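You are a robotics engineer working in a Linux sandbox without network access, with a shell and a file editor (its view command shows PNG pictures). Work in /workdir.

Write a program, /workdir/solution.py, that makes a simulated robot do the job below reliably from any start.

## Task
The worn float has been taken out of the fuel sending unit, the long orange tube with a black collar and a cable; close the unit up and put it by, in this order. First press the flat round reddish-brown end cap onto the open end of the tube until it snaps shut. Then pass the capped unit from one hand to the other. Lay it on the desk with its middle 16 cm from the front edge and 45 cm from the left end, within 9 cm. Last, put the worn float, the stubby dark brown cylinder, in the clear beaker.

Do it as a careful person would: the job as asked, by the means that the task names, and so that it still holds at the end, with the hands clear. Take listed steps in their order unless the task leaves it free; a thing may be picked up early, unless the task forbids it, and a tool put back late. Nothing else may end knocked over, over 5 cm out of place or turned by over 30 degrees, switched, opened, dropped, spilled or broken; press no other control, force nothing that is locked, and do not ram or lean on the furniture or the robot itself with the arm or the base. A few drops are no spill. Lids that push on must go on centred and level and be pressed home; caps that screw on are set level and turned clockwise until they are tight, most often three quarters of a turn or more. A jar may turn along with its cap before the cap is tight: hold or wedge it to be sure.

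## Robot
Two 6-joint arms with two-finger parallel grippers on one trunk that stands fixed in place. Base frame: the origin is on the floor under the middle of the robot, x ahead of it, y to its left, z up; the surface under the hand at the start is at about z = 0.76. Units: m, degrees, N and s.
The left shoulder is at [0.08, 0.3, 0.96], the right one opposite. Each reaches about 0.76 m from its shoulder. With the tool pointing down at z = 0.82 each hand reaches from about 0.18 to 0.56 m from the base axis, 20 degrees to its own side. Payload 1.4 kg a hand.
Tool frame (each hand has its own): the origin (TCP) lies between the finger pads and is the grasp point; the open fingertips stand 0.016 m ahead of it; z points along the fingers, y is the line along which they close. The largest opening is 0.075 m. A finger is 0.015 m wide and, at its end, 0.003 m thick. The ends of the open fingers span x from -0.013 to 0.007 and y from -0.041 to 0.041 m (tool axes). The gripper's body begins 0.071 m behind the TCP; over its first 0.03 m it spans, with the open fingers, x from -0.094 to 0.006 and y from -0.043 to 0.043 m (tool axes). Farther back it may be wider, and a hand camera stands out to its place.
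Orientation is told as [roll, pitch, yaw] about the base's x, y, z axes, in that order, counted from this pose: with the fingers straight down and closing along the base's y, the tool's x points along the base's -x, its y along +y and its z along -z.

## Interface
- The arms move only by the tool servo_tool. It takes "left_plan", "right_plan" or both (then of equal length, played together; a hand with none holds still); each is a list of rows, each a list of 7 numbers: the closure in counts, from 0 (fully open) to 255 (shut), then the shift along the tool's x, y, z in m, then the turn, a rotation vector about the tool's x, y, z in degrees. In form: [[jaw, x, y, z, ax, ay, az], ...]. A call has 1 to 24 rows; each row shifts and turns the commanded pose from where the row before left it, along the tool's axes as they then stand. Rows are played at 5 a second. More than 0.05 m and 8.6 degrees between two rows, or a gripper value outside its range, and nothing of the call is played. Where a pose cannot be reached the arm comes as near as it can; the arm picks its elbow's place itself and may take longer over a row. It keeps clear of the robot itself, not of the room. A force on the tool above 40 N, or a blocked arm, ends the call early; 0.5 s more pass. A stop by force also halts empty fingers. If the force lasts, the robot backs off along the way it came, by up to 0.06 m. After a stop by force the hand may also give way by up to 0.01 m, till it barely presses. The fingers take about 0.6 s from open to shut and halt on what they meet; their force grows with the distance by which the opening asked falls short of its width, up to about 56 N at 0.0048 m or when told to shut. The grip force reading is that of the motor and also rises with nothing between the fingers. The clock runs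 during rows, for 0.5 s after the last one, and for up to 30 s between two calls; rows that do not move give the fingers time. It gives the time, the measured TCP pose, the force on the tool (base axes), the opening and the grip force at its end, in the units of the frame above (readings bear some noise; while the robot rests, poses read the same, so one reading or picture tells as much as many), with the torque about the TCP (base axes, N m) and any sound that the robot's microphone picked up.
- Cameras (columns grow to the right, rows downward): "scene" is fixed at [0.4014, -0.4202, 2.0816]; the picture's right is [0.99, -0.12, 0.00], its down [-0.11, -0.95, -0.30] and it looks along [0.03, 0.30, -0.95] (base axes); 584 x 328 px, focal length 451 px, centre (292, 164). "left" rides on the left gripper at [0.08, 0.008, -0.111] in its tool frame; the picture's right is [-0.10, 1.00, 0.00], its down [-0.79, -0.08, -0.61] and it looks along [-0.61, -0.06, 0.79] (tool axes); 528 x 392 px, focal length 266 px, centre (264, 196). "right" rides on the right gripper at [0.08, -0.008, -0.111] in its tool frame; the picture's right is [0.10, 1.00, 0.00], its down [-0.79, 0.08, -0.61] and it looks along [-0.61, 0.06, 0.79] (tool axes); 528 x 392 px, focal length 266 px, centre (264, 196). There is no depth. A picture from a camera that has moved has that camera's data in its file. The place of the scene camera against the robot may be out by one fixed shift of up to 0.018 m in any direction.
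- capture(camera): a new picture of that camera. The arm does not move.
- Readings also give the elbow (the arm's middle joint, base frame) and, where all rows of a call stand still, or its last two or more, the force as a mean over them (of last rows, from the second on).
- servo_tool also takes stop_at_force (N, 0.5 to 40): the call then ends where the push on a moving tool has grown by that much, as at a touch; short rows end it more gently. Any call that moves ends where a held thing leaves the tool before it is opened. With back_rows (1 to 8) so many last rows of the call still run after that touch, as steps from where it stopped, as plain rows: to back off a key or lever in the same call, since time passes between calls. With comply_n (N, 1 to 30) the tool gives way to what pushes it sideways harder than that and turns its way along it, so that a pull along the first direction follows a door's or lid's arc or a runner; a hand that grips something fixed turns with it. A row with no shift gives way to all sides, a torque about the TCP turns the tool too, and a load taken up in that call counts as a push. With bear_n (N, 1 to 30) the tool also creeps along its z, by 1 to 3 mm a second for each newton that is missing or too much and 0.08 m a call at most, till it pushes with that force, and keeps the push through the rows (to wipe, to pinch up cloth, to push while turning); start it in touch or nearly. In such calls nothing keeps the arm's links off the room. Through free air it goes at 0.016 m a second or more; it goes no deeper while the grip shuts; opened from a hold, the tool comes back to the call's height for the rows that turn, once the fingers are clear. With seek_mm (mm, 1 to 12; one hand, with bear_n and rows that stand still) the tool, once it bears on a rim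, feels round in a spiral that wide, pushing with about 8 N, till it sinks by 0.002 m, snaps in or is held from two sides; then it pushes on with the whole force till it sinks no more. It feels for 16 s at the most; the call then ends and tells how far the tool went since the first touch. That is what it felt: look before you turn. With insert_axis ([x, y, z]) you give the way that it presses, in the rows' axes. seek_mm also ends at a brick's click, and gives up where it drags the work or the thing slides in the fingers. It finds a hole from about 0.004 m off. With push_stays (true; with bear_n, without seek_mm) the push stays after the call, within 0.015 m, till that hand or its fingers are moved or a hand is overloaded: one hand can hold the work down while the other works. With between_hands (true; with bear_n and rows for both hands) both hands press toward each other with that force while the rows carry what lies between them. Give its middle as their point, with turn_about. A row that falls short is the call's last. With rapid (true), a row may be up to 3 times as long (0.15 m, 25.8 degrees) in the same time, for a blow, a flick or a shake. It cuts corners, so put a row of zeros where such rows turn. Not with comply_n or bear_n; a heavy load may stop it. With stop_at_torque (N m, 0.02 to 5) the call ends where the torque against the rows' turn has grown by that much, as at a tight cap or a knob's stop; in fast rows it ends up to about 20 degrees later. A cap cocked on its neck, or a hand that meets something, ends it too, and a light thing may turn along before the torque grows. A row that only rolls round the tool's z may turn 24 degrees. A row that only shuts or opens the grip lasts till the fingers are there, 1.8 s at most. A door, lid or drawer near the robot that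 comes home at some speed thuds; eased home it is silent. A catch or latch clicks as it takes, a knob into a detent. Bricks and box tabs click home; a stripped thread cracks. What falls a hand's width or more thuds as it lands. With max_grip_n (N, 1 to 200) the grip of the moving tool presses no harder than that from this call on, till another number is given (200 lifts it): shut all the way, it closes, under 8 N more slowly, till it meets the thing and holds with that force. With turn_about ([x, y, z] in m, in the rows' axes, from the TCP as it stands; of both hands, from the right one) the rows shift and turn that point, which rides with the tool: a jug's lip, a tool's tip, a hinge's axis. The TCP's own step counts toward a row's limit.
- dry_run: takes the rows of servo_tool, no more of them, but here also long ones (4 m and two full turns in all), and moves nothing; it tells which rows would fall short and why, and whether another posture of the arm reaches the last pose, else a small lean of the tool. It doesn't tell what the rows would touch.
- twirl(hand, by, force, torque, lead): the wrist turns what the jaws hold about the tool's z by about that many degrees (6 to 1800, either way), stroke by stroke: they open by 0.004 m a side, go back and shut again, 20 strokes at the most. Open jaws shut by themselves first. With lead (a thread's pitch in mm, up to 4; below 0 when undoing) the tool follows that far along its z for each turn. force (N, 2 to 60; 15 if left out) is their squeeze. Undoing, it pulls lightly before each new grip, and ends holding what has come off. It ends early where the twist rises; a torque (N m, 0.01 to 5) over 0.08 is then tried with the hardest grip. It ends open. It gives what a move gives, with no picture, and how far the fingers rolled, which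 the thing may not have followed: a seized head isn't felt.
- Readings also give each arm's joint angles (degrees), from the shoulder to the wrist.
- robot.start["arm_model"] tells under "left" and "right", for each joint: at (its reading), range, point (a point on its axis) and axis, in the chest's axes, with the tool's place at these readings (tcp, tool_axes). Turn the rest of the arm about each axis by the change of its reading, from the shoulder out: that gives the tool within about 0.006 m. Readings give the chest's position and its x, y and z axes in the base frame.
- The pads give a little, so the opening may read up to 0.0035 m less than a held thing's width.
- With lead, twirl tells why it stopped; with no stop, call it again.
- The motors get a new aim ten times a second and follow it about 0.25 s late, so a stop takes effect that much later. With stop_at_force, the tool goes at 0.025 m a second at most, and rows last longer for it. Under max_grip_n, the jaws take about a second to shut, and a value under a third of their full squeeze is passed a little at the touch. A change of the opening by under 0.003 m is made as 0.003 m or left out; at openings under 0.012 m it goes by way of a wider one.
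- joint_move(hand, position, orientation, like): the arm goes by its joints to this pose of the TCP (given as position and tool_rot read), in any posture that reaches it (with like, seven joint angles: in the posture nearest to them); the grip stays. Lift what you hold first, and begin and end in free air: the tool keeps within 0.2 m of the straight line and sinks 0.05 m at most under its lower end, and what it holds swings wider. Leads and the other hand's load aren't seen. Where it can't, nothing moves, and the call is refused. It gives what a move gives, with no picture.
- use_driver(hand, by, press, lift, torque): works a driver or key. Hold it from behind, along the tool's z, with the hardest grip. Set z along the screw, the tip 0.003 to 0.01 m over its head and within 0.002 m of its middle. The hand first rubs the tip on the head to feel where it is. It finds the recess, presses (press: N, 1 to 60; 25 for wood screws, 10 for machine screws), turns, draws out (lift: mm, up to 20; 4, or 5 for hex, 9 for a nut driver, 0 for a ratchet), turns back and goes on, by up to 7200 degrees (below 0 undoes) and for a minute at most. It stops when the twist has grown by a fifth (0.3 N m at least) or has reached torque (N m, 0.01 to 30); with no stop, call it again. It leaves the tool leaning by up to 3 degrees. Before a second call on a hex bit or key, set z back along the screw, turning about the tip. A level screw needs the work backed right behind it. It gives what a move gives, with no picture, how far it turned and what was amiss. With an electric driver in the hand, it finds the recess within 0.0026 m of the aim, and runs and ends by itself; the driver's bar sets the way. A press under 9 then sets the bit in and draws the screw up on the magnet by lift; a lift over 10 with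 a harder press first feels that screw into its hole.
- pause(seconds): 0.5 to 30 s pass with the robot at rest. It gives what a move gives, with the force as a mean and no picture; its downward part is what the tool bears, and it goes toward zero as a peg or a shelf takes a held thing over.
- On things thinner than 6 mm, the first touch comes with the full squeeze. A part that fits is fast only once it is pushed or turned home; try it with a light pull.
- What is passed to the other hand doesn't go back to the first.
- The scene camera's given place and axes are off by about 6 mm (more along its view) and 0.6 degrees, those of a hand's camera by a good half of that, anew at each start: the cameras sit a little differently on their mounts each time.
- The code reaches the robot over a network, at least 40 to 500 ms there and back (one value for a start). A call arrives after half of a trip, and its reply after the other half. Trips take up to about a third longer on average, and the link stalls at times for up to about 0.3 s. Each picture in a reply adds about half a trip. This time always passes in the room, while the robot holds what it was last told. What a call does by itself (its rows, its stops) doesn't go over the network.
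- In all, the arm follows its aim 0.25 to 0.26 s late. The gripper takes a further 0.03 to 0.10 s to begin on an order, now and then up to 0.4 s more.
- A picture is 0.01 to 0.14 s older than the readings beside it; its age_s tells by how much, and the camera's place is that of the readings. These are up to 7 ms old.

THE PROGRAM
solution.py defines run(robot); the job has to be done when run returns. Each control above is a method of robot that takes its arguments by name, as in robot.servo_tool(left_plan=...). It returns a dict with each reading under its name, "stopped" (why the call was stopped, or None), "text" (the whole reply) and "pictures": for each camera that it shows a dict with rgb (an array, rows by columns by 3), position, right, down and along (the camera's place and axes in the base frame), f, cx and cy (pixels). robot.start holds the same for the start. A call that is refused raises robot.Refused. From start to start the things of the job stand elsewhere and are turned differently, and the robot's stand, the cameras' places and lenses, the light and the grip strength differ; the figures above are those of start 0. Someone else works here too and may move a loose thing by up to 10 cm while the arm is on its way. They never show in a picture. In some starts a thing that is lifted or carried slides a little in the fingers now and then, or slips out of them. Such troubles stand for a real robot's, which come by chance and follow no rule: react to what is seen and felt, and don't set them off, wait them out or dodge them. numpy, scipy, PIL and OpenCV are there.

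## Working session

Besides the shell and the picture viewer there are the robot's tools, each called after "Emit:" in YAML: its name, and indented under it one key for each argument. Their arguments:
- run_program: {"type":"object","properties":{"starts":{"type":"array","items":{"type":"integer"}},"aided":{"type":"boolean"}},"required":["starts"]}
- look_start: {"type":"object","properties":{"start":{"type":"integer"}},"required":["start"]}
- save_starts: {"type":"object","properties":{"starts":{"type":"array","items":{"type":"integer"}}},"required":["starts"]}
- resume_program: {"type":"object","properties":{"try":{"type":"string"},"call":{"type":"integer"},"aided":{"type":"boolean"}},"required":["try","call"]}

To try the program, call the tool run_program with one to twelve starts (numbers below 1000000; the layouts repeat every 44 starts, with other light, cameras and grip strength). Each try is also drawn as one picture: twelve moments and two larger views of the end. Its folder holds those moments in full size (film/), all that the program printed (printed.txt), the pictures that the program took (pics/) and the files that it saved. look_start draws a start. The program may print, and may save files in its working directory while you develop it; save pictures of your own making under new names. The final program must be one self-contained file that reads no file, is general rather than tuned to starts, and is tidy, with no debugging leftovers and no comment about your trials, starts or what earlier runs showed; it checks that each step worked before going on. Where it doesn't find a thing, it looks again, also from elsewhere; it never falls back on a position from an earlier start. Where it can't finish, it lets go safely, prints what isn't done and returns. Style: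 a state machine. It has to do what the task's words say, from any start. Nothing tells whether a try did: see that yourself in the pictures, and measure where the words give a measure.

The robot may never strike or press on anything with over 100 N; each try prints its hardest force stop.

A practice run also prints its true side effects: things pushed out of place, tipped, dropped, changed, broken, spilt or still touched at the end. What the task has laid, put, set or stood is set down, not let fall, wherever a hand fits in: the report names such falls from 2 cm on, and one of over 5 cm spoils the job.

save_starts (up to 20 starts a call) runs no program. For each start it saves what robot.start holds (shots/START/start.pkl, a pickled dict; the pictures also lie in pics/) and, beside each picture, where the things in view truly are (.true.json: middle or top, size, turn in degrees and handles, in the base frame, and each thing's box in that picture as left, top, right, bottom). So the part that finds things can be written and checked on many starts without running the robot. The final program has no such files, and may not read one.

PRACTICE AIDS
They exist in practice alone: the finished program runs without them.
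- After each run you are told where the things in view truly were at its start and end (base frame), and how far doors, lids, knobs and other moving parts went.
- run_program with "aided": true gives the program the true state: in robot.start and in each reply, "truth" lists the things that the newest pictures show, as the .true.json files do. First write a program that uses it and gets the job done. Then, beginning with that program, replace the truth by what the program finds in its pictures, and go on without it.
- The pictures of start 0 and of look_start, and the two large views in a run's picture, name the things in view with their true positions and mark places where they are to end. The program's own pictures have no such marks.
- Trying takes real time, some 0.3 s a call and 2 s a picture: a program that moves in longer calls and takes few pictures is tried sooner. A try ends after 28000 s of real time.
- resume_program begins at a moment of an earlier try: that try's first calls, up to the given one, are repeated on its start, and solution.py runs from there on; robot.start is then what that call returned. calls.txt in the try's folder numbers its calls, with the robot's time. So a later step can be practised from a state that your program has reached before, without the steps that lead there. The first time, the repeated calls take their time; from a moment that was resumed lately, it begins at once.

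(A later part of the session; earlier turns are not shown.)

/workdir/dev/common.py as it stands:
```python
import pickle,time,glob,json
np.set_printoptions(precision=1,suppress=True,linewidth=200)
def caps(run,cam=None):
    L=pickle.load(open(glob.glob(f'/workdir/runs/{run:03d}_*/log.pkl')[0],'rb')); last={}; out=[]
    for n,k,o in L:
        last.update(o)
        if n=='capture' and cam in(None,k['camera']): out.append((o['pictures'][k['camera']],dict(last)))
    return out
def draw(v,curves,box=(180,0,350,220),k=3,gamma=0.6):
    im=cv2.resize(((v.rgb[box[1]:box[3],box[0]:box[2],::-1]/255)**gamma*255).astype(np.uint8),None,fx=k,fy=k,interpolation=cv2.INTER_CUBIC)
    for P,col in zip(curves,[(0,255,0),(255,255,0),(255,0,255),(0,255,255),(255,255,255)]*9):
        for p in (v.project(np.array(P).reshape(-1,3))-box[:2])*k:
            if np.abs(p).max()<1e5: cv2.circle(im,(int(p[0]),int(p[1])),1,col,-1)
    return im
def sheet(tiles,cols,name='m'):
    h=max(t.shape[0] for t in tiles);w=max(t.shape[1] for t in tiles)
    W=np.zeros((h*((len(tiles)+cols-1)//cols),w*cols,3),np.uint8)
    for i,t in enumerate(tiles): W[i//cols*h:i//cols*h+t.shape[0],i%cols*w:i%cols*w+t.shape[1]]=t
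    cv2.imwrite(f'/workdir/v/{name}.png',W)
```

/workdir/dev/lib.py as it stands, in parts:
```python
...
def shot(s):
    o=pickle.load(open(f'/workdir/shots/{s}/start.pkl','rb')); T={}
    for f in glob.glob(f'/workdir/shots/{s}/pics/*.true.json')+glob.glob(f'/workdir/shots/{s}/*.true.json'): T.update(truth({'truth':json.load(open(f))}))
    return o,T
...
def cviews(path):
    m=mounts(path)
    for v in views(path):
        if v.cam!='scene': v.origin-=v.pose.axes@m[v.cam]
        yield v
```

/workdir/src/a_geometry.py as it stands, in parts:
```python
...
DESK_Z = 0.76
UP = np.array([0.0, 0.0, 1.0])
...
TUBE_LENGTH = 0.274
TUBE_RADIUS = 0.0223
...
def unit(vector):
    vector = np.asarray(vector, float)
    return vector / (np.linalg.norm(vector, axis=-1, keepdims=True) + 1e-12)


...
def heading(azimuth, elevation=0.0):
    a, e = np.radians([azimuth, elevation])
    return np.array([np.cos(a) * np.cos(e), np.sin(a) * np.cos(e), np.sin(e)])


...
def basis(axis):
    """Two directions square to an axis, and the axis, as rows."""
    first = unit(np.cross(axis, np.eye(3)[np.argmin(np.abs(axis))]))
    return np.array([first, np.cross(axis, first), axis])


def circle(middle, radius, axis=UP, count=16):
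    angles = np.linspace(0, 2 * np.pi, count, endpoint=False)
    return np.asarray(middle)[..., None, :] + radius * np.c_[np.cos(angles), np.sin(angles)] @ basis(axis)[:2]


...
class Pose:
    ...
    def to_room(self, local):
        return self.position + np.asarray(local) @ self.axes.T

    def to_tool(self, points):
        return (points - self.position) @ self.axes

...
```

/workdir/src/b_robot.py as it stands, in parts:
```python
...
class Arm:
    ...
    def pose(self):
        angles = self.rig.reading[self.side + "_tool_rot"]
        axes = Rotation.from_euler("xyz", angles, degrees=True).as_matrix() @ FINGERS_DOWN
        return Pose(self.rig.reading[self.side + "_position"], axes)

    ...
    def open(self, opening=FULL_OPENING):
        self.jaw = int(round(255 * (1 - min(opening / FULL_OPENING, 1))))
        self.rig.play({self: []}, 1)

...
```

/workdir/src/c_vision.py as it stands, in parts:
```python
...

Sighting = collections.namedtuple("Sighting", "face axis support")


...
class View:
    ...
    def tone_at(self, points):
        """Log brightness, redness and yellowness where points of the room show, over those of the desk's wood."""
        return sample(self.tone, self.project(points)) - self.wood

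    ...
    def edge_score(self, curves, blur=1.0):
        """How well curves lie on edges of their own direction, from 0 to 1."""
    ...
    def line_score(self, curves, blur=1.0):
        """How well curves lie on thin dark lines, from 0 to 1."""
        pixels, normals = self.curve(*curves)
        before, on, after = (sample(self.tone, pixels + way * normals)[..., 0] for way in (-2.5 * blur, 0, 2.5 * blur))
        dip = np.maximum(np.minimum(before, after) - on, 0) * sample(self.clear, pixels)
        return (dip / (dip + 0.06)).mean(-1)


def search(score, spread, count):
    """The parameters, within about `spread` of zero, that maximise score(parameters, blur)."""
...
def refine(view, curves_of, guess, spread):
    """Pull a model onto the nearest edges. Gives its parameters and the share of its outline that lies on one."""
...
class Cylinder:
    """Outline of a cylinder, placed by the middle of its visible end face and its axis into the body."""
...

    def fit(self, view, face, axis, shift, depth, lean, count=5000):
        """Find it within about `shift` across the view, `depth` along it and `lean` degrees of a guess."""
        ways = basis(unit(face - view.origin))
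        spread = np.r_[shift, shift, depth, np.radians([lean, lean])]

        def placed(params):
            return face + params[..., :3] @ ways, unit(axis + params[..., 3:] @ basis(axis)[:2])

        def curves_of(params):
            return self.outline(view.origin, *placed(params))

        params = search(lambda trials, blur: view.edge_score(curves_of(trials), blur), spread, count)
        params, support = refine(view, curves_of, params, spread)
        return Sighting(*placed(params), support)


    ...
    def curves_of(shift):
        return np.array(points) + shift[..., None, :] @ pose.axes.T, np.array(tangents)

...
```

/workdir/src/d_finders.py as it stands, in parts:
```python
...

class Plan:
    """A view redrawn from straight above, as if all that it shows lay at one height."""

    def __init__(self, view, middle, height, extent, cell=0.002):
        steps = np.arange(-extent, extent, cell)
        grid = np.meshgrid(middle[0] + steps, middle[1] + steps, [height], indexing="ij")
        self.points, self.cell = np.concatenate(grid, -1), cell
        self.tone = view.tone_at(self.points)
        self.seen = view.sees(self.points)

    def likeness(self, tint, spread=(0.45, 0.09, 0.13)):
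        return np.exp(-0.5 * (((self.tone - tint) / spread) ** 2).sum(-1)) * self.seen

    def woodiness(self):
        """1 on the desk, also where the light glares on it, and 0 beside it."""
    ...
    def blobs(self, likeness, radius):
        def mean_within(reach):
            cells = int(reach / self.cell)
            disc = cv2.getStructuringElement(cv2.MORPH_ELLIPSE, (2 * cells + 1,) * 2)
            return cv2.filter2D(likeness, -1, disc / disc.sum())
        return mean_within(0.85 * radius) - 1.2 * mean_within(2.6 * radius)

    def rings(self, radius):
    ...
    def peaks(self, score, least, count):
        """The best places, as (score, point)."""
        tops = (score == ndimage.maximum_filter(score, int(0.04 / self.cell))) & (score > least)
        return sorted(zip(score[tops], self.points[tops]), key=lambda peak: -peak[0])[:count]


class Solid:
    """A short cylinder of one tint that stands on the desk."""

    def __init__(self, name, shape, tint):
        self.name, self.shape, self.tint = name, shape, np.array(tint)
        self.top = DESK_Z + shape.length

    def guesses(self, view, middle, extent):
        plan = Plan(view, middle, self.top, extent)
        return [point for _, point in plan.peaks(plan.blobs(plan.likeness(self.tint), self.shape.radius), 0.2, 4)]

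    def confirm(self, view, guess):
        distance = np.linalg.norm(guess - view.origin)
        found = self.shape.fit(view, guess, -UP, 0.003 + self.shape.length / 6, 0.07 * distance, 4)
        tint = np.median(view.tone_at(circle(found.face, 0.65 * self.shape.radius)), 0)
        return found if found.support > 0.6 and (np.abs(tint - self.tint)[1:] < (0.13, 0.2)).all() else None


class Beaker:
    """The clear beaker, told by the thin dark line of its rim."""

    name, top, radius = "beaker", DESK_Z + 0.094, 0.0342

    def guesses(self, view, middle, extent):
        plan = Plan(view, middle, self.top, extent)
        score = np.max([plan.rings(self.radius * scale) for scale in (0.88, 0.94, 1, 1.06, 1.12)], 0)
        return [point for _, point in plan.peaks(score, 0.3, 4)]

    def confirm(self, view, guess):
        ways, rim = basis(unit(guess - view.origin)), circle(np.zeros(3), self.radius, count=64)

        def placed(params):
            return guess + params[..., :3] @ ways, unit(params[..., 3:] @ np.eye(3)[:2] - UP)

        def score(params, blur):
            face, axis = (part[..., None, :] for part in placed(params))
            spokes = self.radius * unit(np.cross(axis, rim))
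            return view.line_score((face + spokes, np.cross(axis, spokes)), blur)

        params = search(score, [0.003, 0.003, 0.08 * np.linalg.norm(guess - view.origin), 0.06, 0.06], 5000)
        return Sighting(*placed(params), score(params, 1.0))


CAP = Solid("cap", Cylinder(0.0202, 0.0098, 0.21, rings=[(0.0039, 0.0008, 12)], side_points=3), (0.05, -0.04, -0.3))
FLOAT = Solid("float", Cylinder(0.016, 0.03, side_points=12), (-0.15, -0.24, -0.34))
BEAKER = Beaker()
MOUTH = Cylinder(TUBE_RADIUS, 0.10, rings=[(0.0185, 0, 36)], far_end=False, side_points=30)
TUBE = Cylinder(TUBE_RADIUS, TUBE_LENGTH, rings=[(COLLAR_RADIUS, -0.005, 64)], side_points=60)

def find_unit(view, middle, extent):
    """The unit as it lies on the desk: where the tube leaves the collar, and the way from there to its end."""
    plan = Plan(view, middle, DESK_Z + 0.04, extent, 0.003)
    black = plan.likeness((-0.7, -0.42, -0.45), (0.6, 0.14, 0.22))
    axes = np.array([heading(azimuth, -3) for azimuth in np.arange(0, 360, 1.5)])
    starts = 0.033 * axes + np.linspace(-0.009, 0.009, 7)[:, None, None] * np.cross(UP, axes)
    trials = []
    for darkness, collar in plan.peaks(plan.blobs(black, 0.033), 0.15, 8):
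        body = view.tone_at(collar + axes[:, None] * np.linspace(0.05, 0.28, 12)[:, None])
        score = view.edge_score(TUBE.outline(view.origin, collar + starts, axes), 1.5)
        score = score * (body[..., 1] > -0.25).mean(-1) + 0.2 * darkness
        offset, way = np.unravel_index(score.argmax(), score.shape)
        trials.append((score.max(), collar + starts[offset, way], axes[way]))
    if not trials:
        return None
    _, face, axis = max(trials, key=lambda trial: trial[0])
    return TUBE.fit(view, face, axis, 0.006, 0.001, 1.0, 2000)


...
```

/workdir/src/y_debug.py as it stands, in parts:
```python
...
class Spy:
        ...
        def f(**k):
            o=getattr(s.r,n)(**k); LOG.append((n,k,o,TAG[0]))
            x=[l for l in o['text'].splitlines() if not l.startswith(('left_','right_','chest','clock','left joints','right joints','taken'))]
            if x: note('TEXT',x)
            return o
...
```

View /workdir/v/m.png

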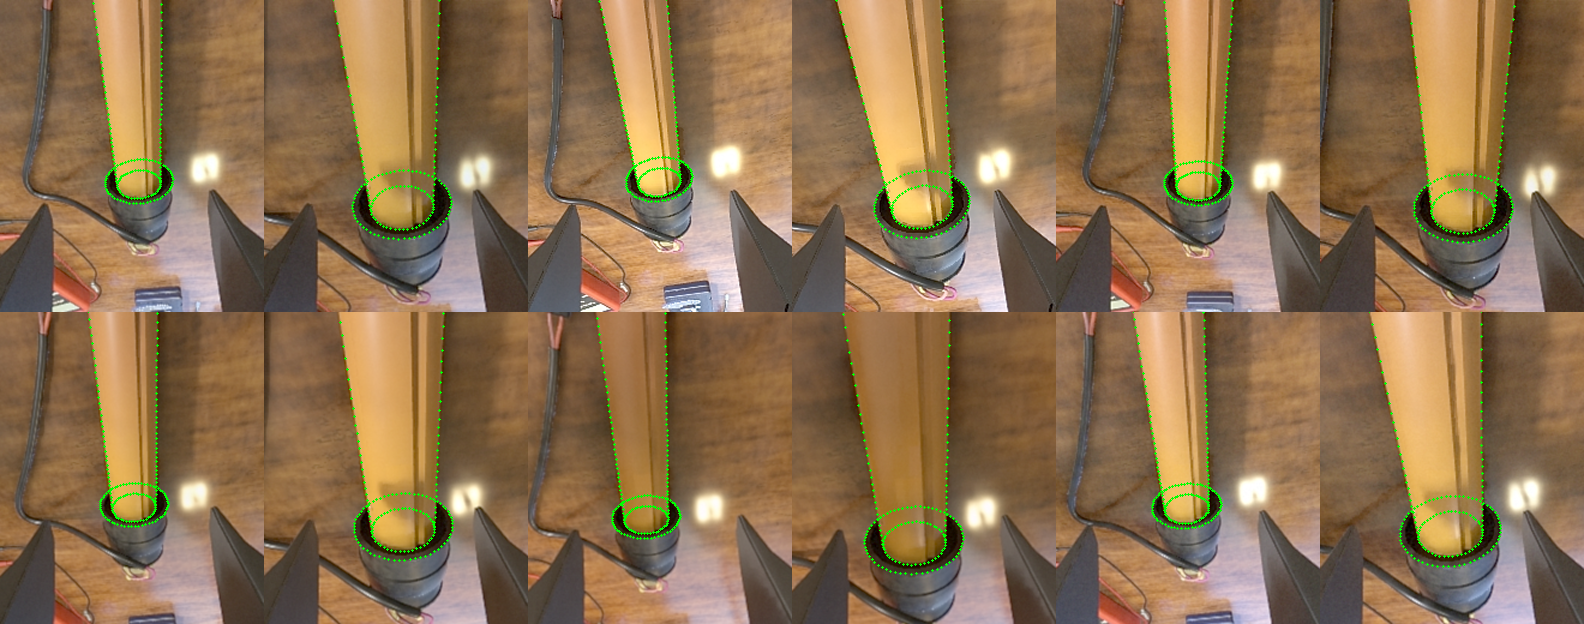

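```bash
cd /workdir && cat > dev/t8.py <<'E'
exec(open('/workdir/dev/lib.py').read())
tiles=[]
for s in (1,5,13,17,29,33,37):
    for v in cviews(f'021_start{s}'):
        if v.tag.startswith(('lab beaker','scan')):
            th=BEAKER; p=np.array(v.T['lab beaker']['centre'][:2]+[th.top])
            fs=[f for f in [th.confirm(v,g) for g in th.guesses(v,p,0.16)] if f]
            print(s,v.tag[-4:],*[f"{'*' if np.linalg.norm(f.face-p)<0.03 else ' '}{f.support:.2f} {np.median(v.tone_at(circle(f.face+f.axis*0.085,0.018)),0).round(2)}" for f in fs if f.support>0.35])
            if s in(13,29,37): tiles.append(draw(v,[circle(f.face,th.radius,f.axis,24) for f in fs],(0,0,528,260),1))
sheet(tiles,3)
E
python3 dev/t8.py
```

```text
1 0.05 *0.67 [-0.02 -0.14 -0.25]
1  0.0 *0.66 [-0.04 -0.16 -0.26]  0.44 [ 0.22 -0.    0.  ]
1 scan *0.64 [-0.11 -0.14 -0.25]
5 0.05 *0.61 [-0.03 -0.16 -0.26]  0.47 [ 0.07 -0.08 -0.24]  0.35 [ 0.31 -0.02 -0.01]
5  0.0 *0.60 [-0.02 -0.15 -0.26]
5 scan  0.55 [-0.38 -0.01  0.01] *0.40 [-0.06 -0.18 -0.27]
13 0.05  0.49 [ 0.31  0.01 -0.03]  0.37 [-0.21  0.04 -0.37]
13  0.0 *0.49 [ 0.04 -0.14 -0.28]
13 scan  0.44 [-0.37 -0.09 -0.29]
17 0.05 *0.57 [-0.02 -0.15 -0.26]  0.48 [0.18 0.02 0.05]
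17  0.0 *0.56 [ 0.02 -0.18 -0.26]  0.45 [0.2  0.01 0.03]
17 scan *0.49 [-0.05 -0.17 -0.29]  0.42 [-0.02  0.01 -0.03]
29 0.05  0.47 [0.13 0.04 0.06]  0.54 [0.07 0.03 0.02] *0.60 [-0.07 -0.17 -0.27]
29  0.0  0.40 [0.16 0.03 0.05]  0.40 [-0.21  0.01  0.12]
29 scan  0.52 [ 0.24  0.   -0.  ]  0.47 [-0.12  0.01 -0.03]  0.41 [-0.08  0.03  0.04]  0.41 [-0.2   0.16  0.01]
33 0.05 *0.57 [-0.08 -0.16 -0.27]  0.37 [0.11 0.03 0.02]
33  0.0 *0.60 [ 0.01 -0.16 -0.27]  0.37 [0.26 0.01 0.  ]
33 scan *0.52 [-0.07 -0.14 -0.24]
37 0.05 *0.76 [-0.03 -0.16 -0.25]  0.41 [ 0.32 -0.01  0.01]  0.82 [-0.35 -0.4  -0.5 ]
37  0.0  0.49 [0.28 0.   0.03] *0.71 [ 0.01 -0.15 -0.25]  0.79 [-0.34 -0.2  -0.28]
37 scan  0.45 [-0.27 -0.09 -0.33]  0.35 [-0.06  0.03  0.05]  0.40 [ 0.04 -0.08 -0.23]  0.36 [ 0.11 -0.1  -0.32]
```

View /workdir/v/m.png

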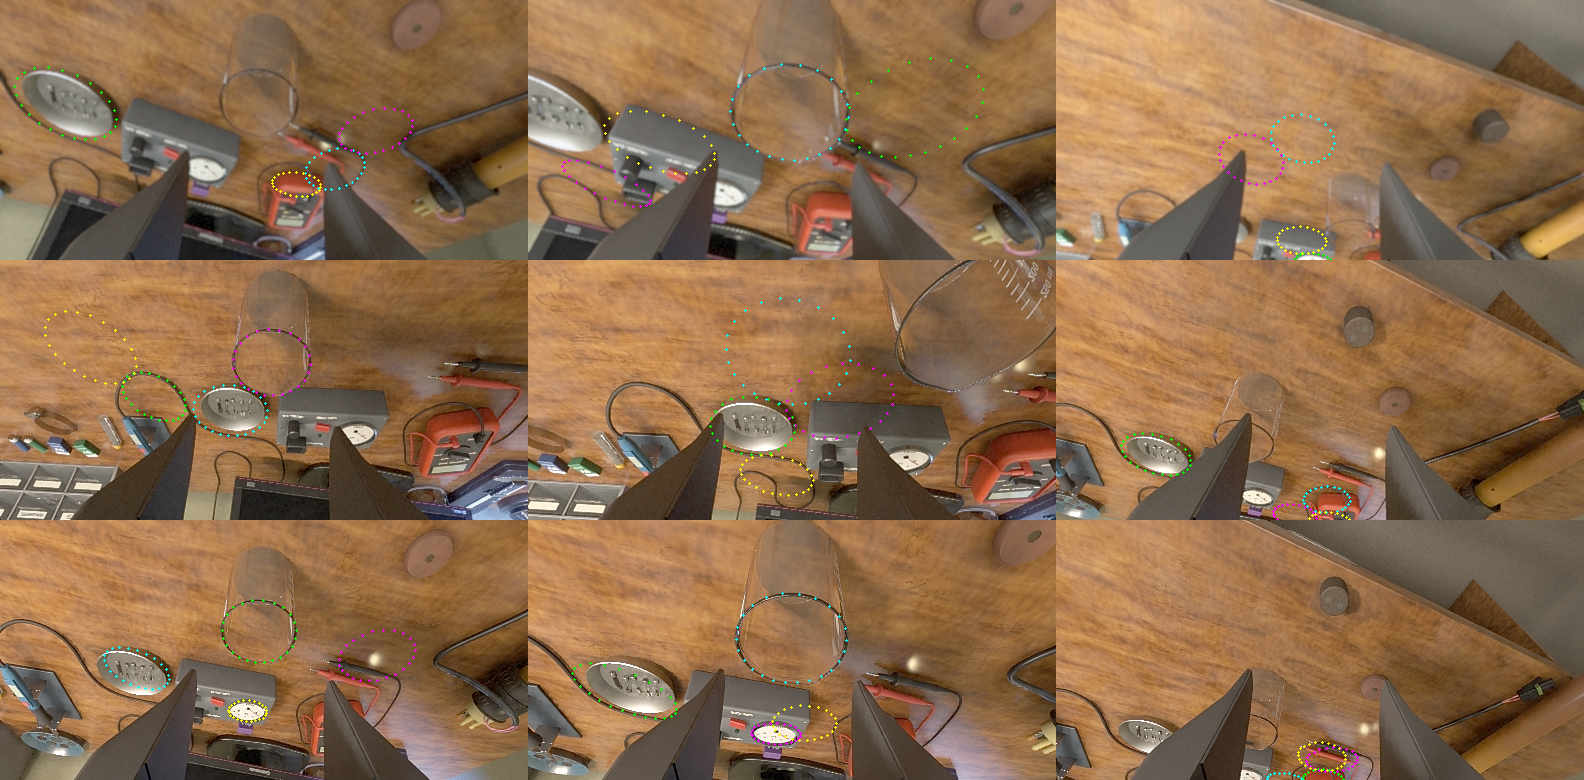

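```bash
cd /workdir && python3 - <<'E'
s=open('src/d_finders.py').read()
a=s.index('class Beaker:'); b=s.index('CAP = Solid')
s=s[:a]+'''class Beaker(Standing):
    """The clear beaker, told by the thin dark line of its rim and by its greyish foot."""

    name, top, radius = "beaker", DESK_Z + 0.094, 0.0342
    tint, foot_radius, foot_depth = (-0.03, -0.155, -0.26), 0.029, 0.087

    def guesses(self, view, middle, extent):
        rim, foot = (Plan(view, middle, self.top - depth, extent) for depth in (0, self.foot_depth))
        score = np.max([rim.rings(self.radius * scale) for scale in (0.88, 0.94, 1, 1.06, 1.12)], 0)
        grey = foot.blobs(likeness(foot.tone, self.tint, (0.25, 0.06, 0.1)) * foot.seen, self.foot_radius)
        return [point for _, point in rim.peaks(score + 0.7 * ndimage.maximum_filter(grey, 7), 0.35, 4)]

    def confirm(self, view, guess):
        ways, ring = basis(unit(guess - view.origin)), circle(np.zeros(3), 1, count=64)

        def placed(params):
            return guess + params[..., :3] @ ways, unit(params[..., 3:] @ np.eye(3)[:2] - UP)

        def rim_and_foot(params, blur):
            face, axis = (part[..., None, :] for part in placed(params))
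            spokes = unit(np.cross(axis, ring))
            foot = view.tone_at(face + self.foot_depth * axis + 0.85 * self.foot_radius * spokes[..., ::4, :])
            return (view.line_score((face + self.radius * spokes, np.cross(axis, spokes)), blur),
                    0.3 * likeness(foot, self.tint, (0.3, 0.08, 0.13)).mean(-1))

        spread = [0.005, 0.005, 0.06 * np.linalg.norm(guess - view.origin), 0.06, 0.06]
        params = search(lambda trials, blur: sum(rim_and_foot(trials, blur)), spread, 6000)
        rim, foot = rim_and_foot(params, 1.0)
        return Sighting(*placed(params), rim + foot) if rim > 0.33 and foot > 0.17 else None


'''+s[b:]
s=s.replace('''    def likeness(self, tint, spread=(0.45, 0.09, 0.13)):
        return np.exp(-0.5 * (((self.tone - tint) / spread) ** 2).sum(-1)) * self.seen

''','')
s=s.replace('''class Plan:''','''def likeness(tone, tint, spread):
    return np.exp(-0.5 * (((tone - tint) / spread) ** 2).sum(-1))


class Plan:''')
s=s.replace('''class Solid:''','''class Standing:
    """A round thing that stands on the desk."""

    def find(self, view, middle, extent):
        """Its best sighting within `extent` of a point in a close view, or None."""
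        sightings = [self.confirm(view, guess) for guess in self.guesses(view, middle, extent)]
        sightings = [found for found in sightings if found and abs(found.face[2] - self.top) < 0.035]
        return max(sightings, key=lambda found: found.support, default=None)


class Solid(Standing):''').replace('''"""A short cylinder of one tint that stands on the desk."""''','''"""A short cylinder of one tint."""''')
s=s.replace('''        self.top = DESK_Z + shape.length
''','''        self.top, self.radius = DESK_Z + shape.length, shape.radius + shape.flare * shape.length
''')
s=s.replace('''        return [point for _, point in plan.peaks(plan.blobs(plan.likeness(self.tint), self.shape.radius), 0.2, 4)]''','''        tinted = likeness(plan.tone, self.tint, (0.45, 0.09, 0.13)) * plan.seen
        return [point for _, point in plan.peaks(plan.blobs(tinted, self.shape.radius), 0.2, 4)]''')
s=s.replace("found.support > 0.6 and","found.support > 0.68 and")
s=s.replace("black = plan.likeness((-0.7, -0.42, -0.45), (0.6, 0.14, 0.22))","black = likeness(plan.tone, (-0.7, -0.42, -0.45), (0.6, 0.14, 0.22)) * plan.seen")
s=s.replace('''    return TUBE.fit(view, face, axis, 0.006, 0.001, 1.0, 2000)''','''    if np.linalg.norm(face - view.origin) > 0.7:
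        return TUBE.fit(view, face, axis, 0.006, 0.001, 1.0, 2000)
    return TUBE.fit(view, face + 0.02 * axis, axis, 0.014, 0.025, 4, 9000)''')
open('src/d_finders.py','w').write(s)
E
cat > dev/t8.py <<'E'
exec(open('/workdir/dev/lib.py').read())
for s in (1,5,13,17,29,33,37):
    out=[]
    for v in cviews(f'021_start{s}'):
        if v.tag.startswith(('lab beaker','scan')):
            th=BEAKER; p=np.array(v.T['lab beaker']['centre'][:2]+[th.top])
            fs=[f for f in [th.confirm(v,g) for g in th.guesses(v,p,0.16)] if f]
            out+=['|',v.tag[-4:],*[f"{'*' if np.linalg.norm(f.face-p)<0.03 else ' '}{f.support:.2f} {((f.face-p)*1e3).round()}" for f in fs]]
        if v.tag.startswith('tube'):
            ax=-heading(v.T['desk front']['yaw']+84.8,3); p=np.array(v.T['fuel sending unit']['centre'])-ax*(TUBE_LENGTH-0.194)
            u=find_unit(v,p,0.2); out+=['| T',((u.face-p)*1e3).round(),round(u.support,2)]
    print(s,*out)
E
python3 dev/t8.py; python3 dev/t6.py park
```

```text
1 | 0.05 *0.93 [-6. -8. -5.] |  0.0 *0.89 [-2. -5. -5.] | scan *0.89 [-8. -8. -7.] | T [  2.   6. -13.] 0.78 | T [  5.   5. -10.] 0.69
5 | 0.05 *0.84 [3. 4. 6.] |  0.0 *0.84 [3. 7. 2.]  0.56 [87. 66.  3.] | scan *0.64 [21.  0. -9.] | T [  2.   2. -15.] 0.76 | T [  5.   3. -10.] 0.7
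13 | 0.05 *0.83 [-2. -2. -1.] |  0.0 *0.75 [-1.  1. -1.] | scan  0.58 [ 39.   7. -39.] | T [  5.   9. -13.] 0.76 | T [ 7.  5. -8.] 0.69
17 | 0.05 *0.78 [8. 0. 5.] *0.58 [15.  1.  3.] |  0.0 *0.73 [4. 1. 4.] | scan *0.69 [ 6. -7. 10.] | T [ 58.  -9. -51.] 0.64 | T [ 9.  0. -4.] 0.66
29 | 0.05 *0.83 [-4.  5. -6.] |  0.0 | scan *0.72 [-11.  -4. -10.] | T [ 14. -18.   4.] 0.76 | T [ 72. -22.   8.] 0.53
33 | 0.05 *0.84 [-1. -1. -1.] |  0.0 *0.82 [-0. -0. -2.] | scan *0.76 [-2. -4. -1.] | T [ 8. -2. -6.] 0.77 | T [ 8. -0. -5.] 0.7
37 | 0.05 *1.01 [ 1. -1.  0.] |  0.0 *0.93 [0. 0. 0.] | scan  0.61 [ 31.  -4. -27.] | T [  3.  -4. -10.] 0.77 | T [ 7.  0. -6.] 0.67
  1  0/4  0/4  0/4 tube    3   -1.2 0.55 desk   0.0   -4 1.01 |    0 0.47
  5  0/4  0/4  0/4 tube    5   -1.7 0.66 desk   0.0   -3 0.68 |   -3 0.26
 13  0/3  0/4  0/4 tube   14   -0.1 0.71 desk   1.0    7 1.03 |    8 0.22
 17  0/4  0/4  0/4 tube    2   -1.7 0.59 desk   0.0    4 0.84 |   -1 0.55
 21  0/4  0/4  0/4 tube  267  -73.7 0.43 desk   1.0   -6 0.71 |   22 0.36
 29  0/4  0/4  0/4 tube   11   -2.6 0.79 desk  -0.5    6 0.64 |    6 0.51
 33  0/4  0/4  0/4 tube   17   -1.9 0.72 desk  -0.5  -10 0.83 |   12 0.50
 37  0/4  0/4  0/4 tube    7   -1.1 0.58 desk  -0.5   11 0.69 |    7 0.39
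```

```bash
cd /workdir && python3 - <<'E'
s=open('src/c_vision.py').read()
s=s.replace('''        params = search(lambda trials, blur: view.edge_score(curves_of(trials), blur), spread, count)
        params, support = refine(view, curves_of, params, spread)
        return Sighting(*placed(params), support)
''','''        def score(params, blur):
            return view.edge_score(curves_of(params), blur) + self.colour_score(view, *placed(params))

        params, support = refine(view, curves_of, search(score, spread, count), spread)
        return Sighting(*placed(params), support)

    def colour_score(self, view, face, axis):
        return 0

    def corners(self, face, axis):
        return np.vstack([circle(face, self.radius, axis),
                          circle(face + self.length * axis, self.radius + self.flare * self.length, axis)])
''')
s=s.replace('''Sighting = collections.namedtuple("Sighting", "face axis support")
''','''class Sighting(collections.namedtuple("Sighting", "face axis support", defaults=[1.0])):
    """A round thing: the middle of an end face, the axis into its body, and how well a picture bears that out."""

    def in_tool(self, pose):
        return Sighting(pose.to_tool(self.face), self.axis @ pose.axes, self.support)

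    def in_room(self, pose):
        return Sighting(pose.to_room(self.face), pose.axes @ self.axis, self.support)

    def at(self, depth):
        return self.face + np.multiply.outer(depth, self.axis)
''')
s=s.replace('''    def fit(self, view, face, axis, shift, depth, lean, count=5000):
        """Find it within about `shift` across the view, `depth` along it and `lean` degrees of a guess."""
''','''    def fit(self, view, guess, shift, depth, lean, count=5000):
        """Find it within about `shift` across the view, `depth` along it and `lean` degrees of a guess."""
        face, axis, _ = guess
''')
s=s.replace('''    def corners(self, face, axis):
        return np.vstack([circle(face, self.radius, axis),
                          circle(face + self.length * axis, self.radius + self.flare * self.length, axis)])''','''    def corners(self, sighting):
        return np.vstack([circle(sighting.at(depth), self.radius + self.flare * depth, sighting.axis)
                          for depth in (0, self.length)])''')
open('src/c_vision.py','w').write(s)
s=open('src/d_finders.py').read()
s=s.replace("self.shape.fit(view, guess, -UP, ","self.shape.fit(view, Sighting(guess, -UP), ")
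s=s.replace("TUBE.fit(view, face, axis, ","TUBE.fit(view, Sighting(face, axis), ").replace("TUBE.fit(view, face + 0.02 * axis, axis, ","TUBE.fit(view, Sighting(face + 0.02 * axis, axis), ")
s=s.replace('''CAP = Solid(''','''class Tube(Cylinder):
    """The unit's tube, placed by where it leaves the black collar."""

    def colour_score(self, view, face, axis):
        def blackness(points):
            return np.clip((-view.tone_at(points)[..., 1] - 0.1) / 0.2, 0, 1)

        side = unit(np.cross(axis, view.origin - face))
        near = np.cross(side, axis)
        ways = np.array([np.cos(angle) * near + np.sin(angle) * side for angle in (-0.7, 0, 0.7)])
        collar, tube = face - 0.004 * axis + 0.03 * ways, face + 0.014 * axis + TUBE_RADIUS * ways
        return 0.15 * (blackness(collar) - blackness(tube)).mean(0)


CAP = Solid(''').replace("TUBE = Cylinder(","TUBE = Tube(")
open('src/d_finders.py','w').write(s)
E
python3 dev/t8.py | sed 's/.*scan//'; python3 dev/t6.py park; python3 - <<'E'
exec(open('/workdir/dev/lib.py').read())
o,T=shot(0); print(o['arm_model']['right']['range']); print(o.keys())
E
```

```text
 *0.89 [-8. -8. -7.] | T [  2.   6. -13.] 0.78 | T [  5.   5. -10.] 0.69
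 *0.64 [21.  0. -9.] | T [  2.   2. -15.] 0.76 | T [  5.   3. -10.] 0.7
  0.58 [ 39.   7. -39.] | T [  5.   9. -13.] 0.76 | T [ 7.  5. -8.] 0.69
 *0.69 [ 6. -7. 10.] | T [ 57.  -9. -51.] 0.61 | T [ 9.  0. -4.] 0.66
 *0.72 [-11.  -4. -10.] | T [ 14. -18.   4.] 0.76 | T [ 11. -11.   2.] 0.68
 *0.76 [-2. -4. -1.] | T [ 8. -2. -6.] 0.77 | T [ 8. -0. -5.] 0.7
  0.61 [ 31.  -4. -27.] | T [  3.  -4. -10.] 0.77 | T [ 7.  0. -6.] 0.67
  1  0/4  0/4  0/4 tube    3   -1.2 0.54 desk   0.0   -4 1.01 |    0 0.47
  5  0/4  0/4  0/4 tube    5   -1.7 0.66 desk   0.0   -3 0.68 |   -3 0.26
 13  0/3  0/4  0/4 tube   14   -0.1 0.71 desk   1.0    7 1.03 |    8 0.22
 17  0/4  0/4  0/4 tube    5   -0.8 0.58 desk   0.0    4 0.84 |   -1 0.55
 21  0/4  0/4  0/4 tube  268  -72.8 0.45 desk   1.0   -6 0.71 |   22 0.36
 29  0/4  0/4  0/4 tube   11   -2.7 0.79 desk  -0.5    6 0.64 |    6 0.51
 33  0/4  0/4  0/4 tube   17   -1.9 0.72 desk  -0.5  -10 0.83 |   12 0.50
 37  0/4  0/4  0/4 tube   13   -1.4 0.74 desk  -0.5   11 0.69 |    7 0.39
[[-148.0, 173.0], [-88.0, 118.0], [0.0, 0.0], [2.0, 175.0], [-88.0, 88.0], [2.0, 178.0], [-118.0, 118.0]]
dict_keys(['stopped', 'text', 'clock', 'left_position', 'left_tool_rot', 'left_contact_force', 'left_torque', 'left_grip_width', 'left_finger_force', 'left_joint angles', 'left_elbow', 'right_position', 'right_tool_rot', 'right_contact_force', 'right_torque', 'right_grip_width', 'right_finger_force', 'right_joint angles', 'right_elbow', 'chest position', 'chest axes', 'pictures', 'arm_model'])
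```

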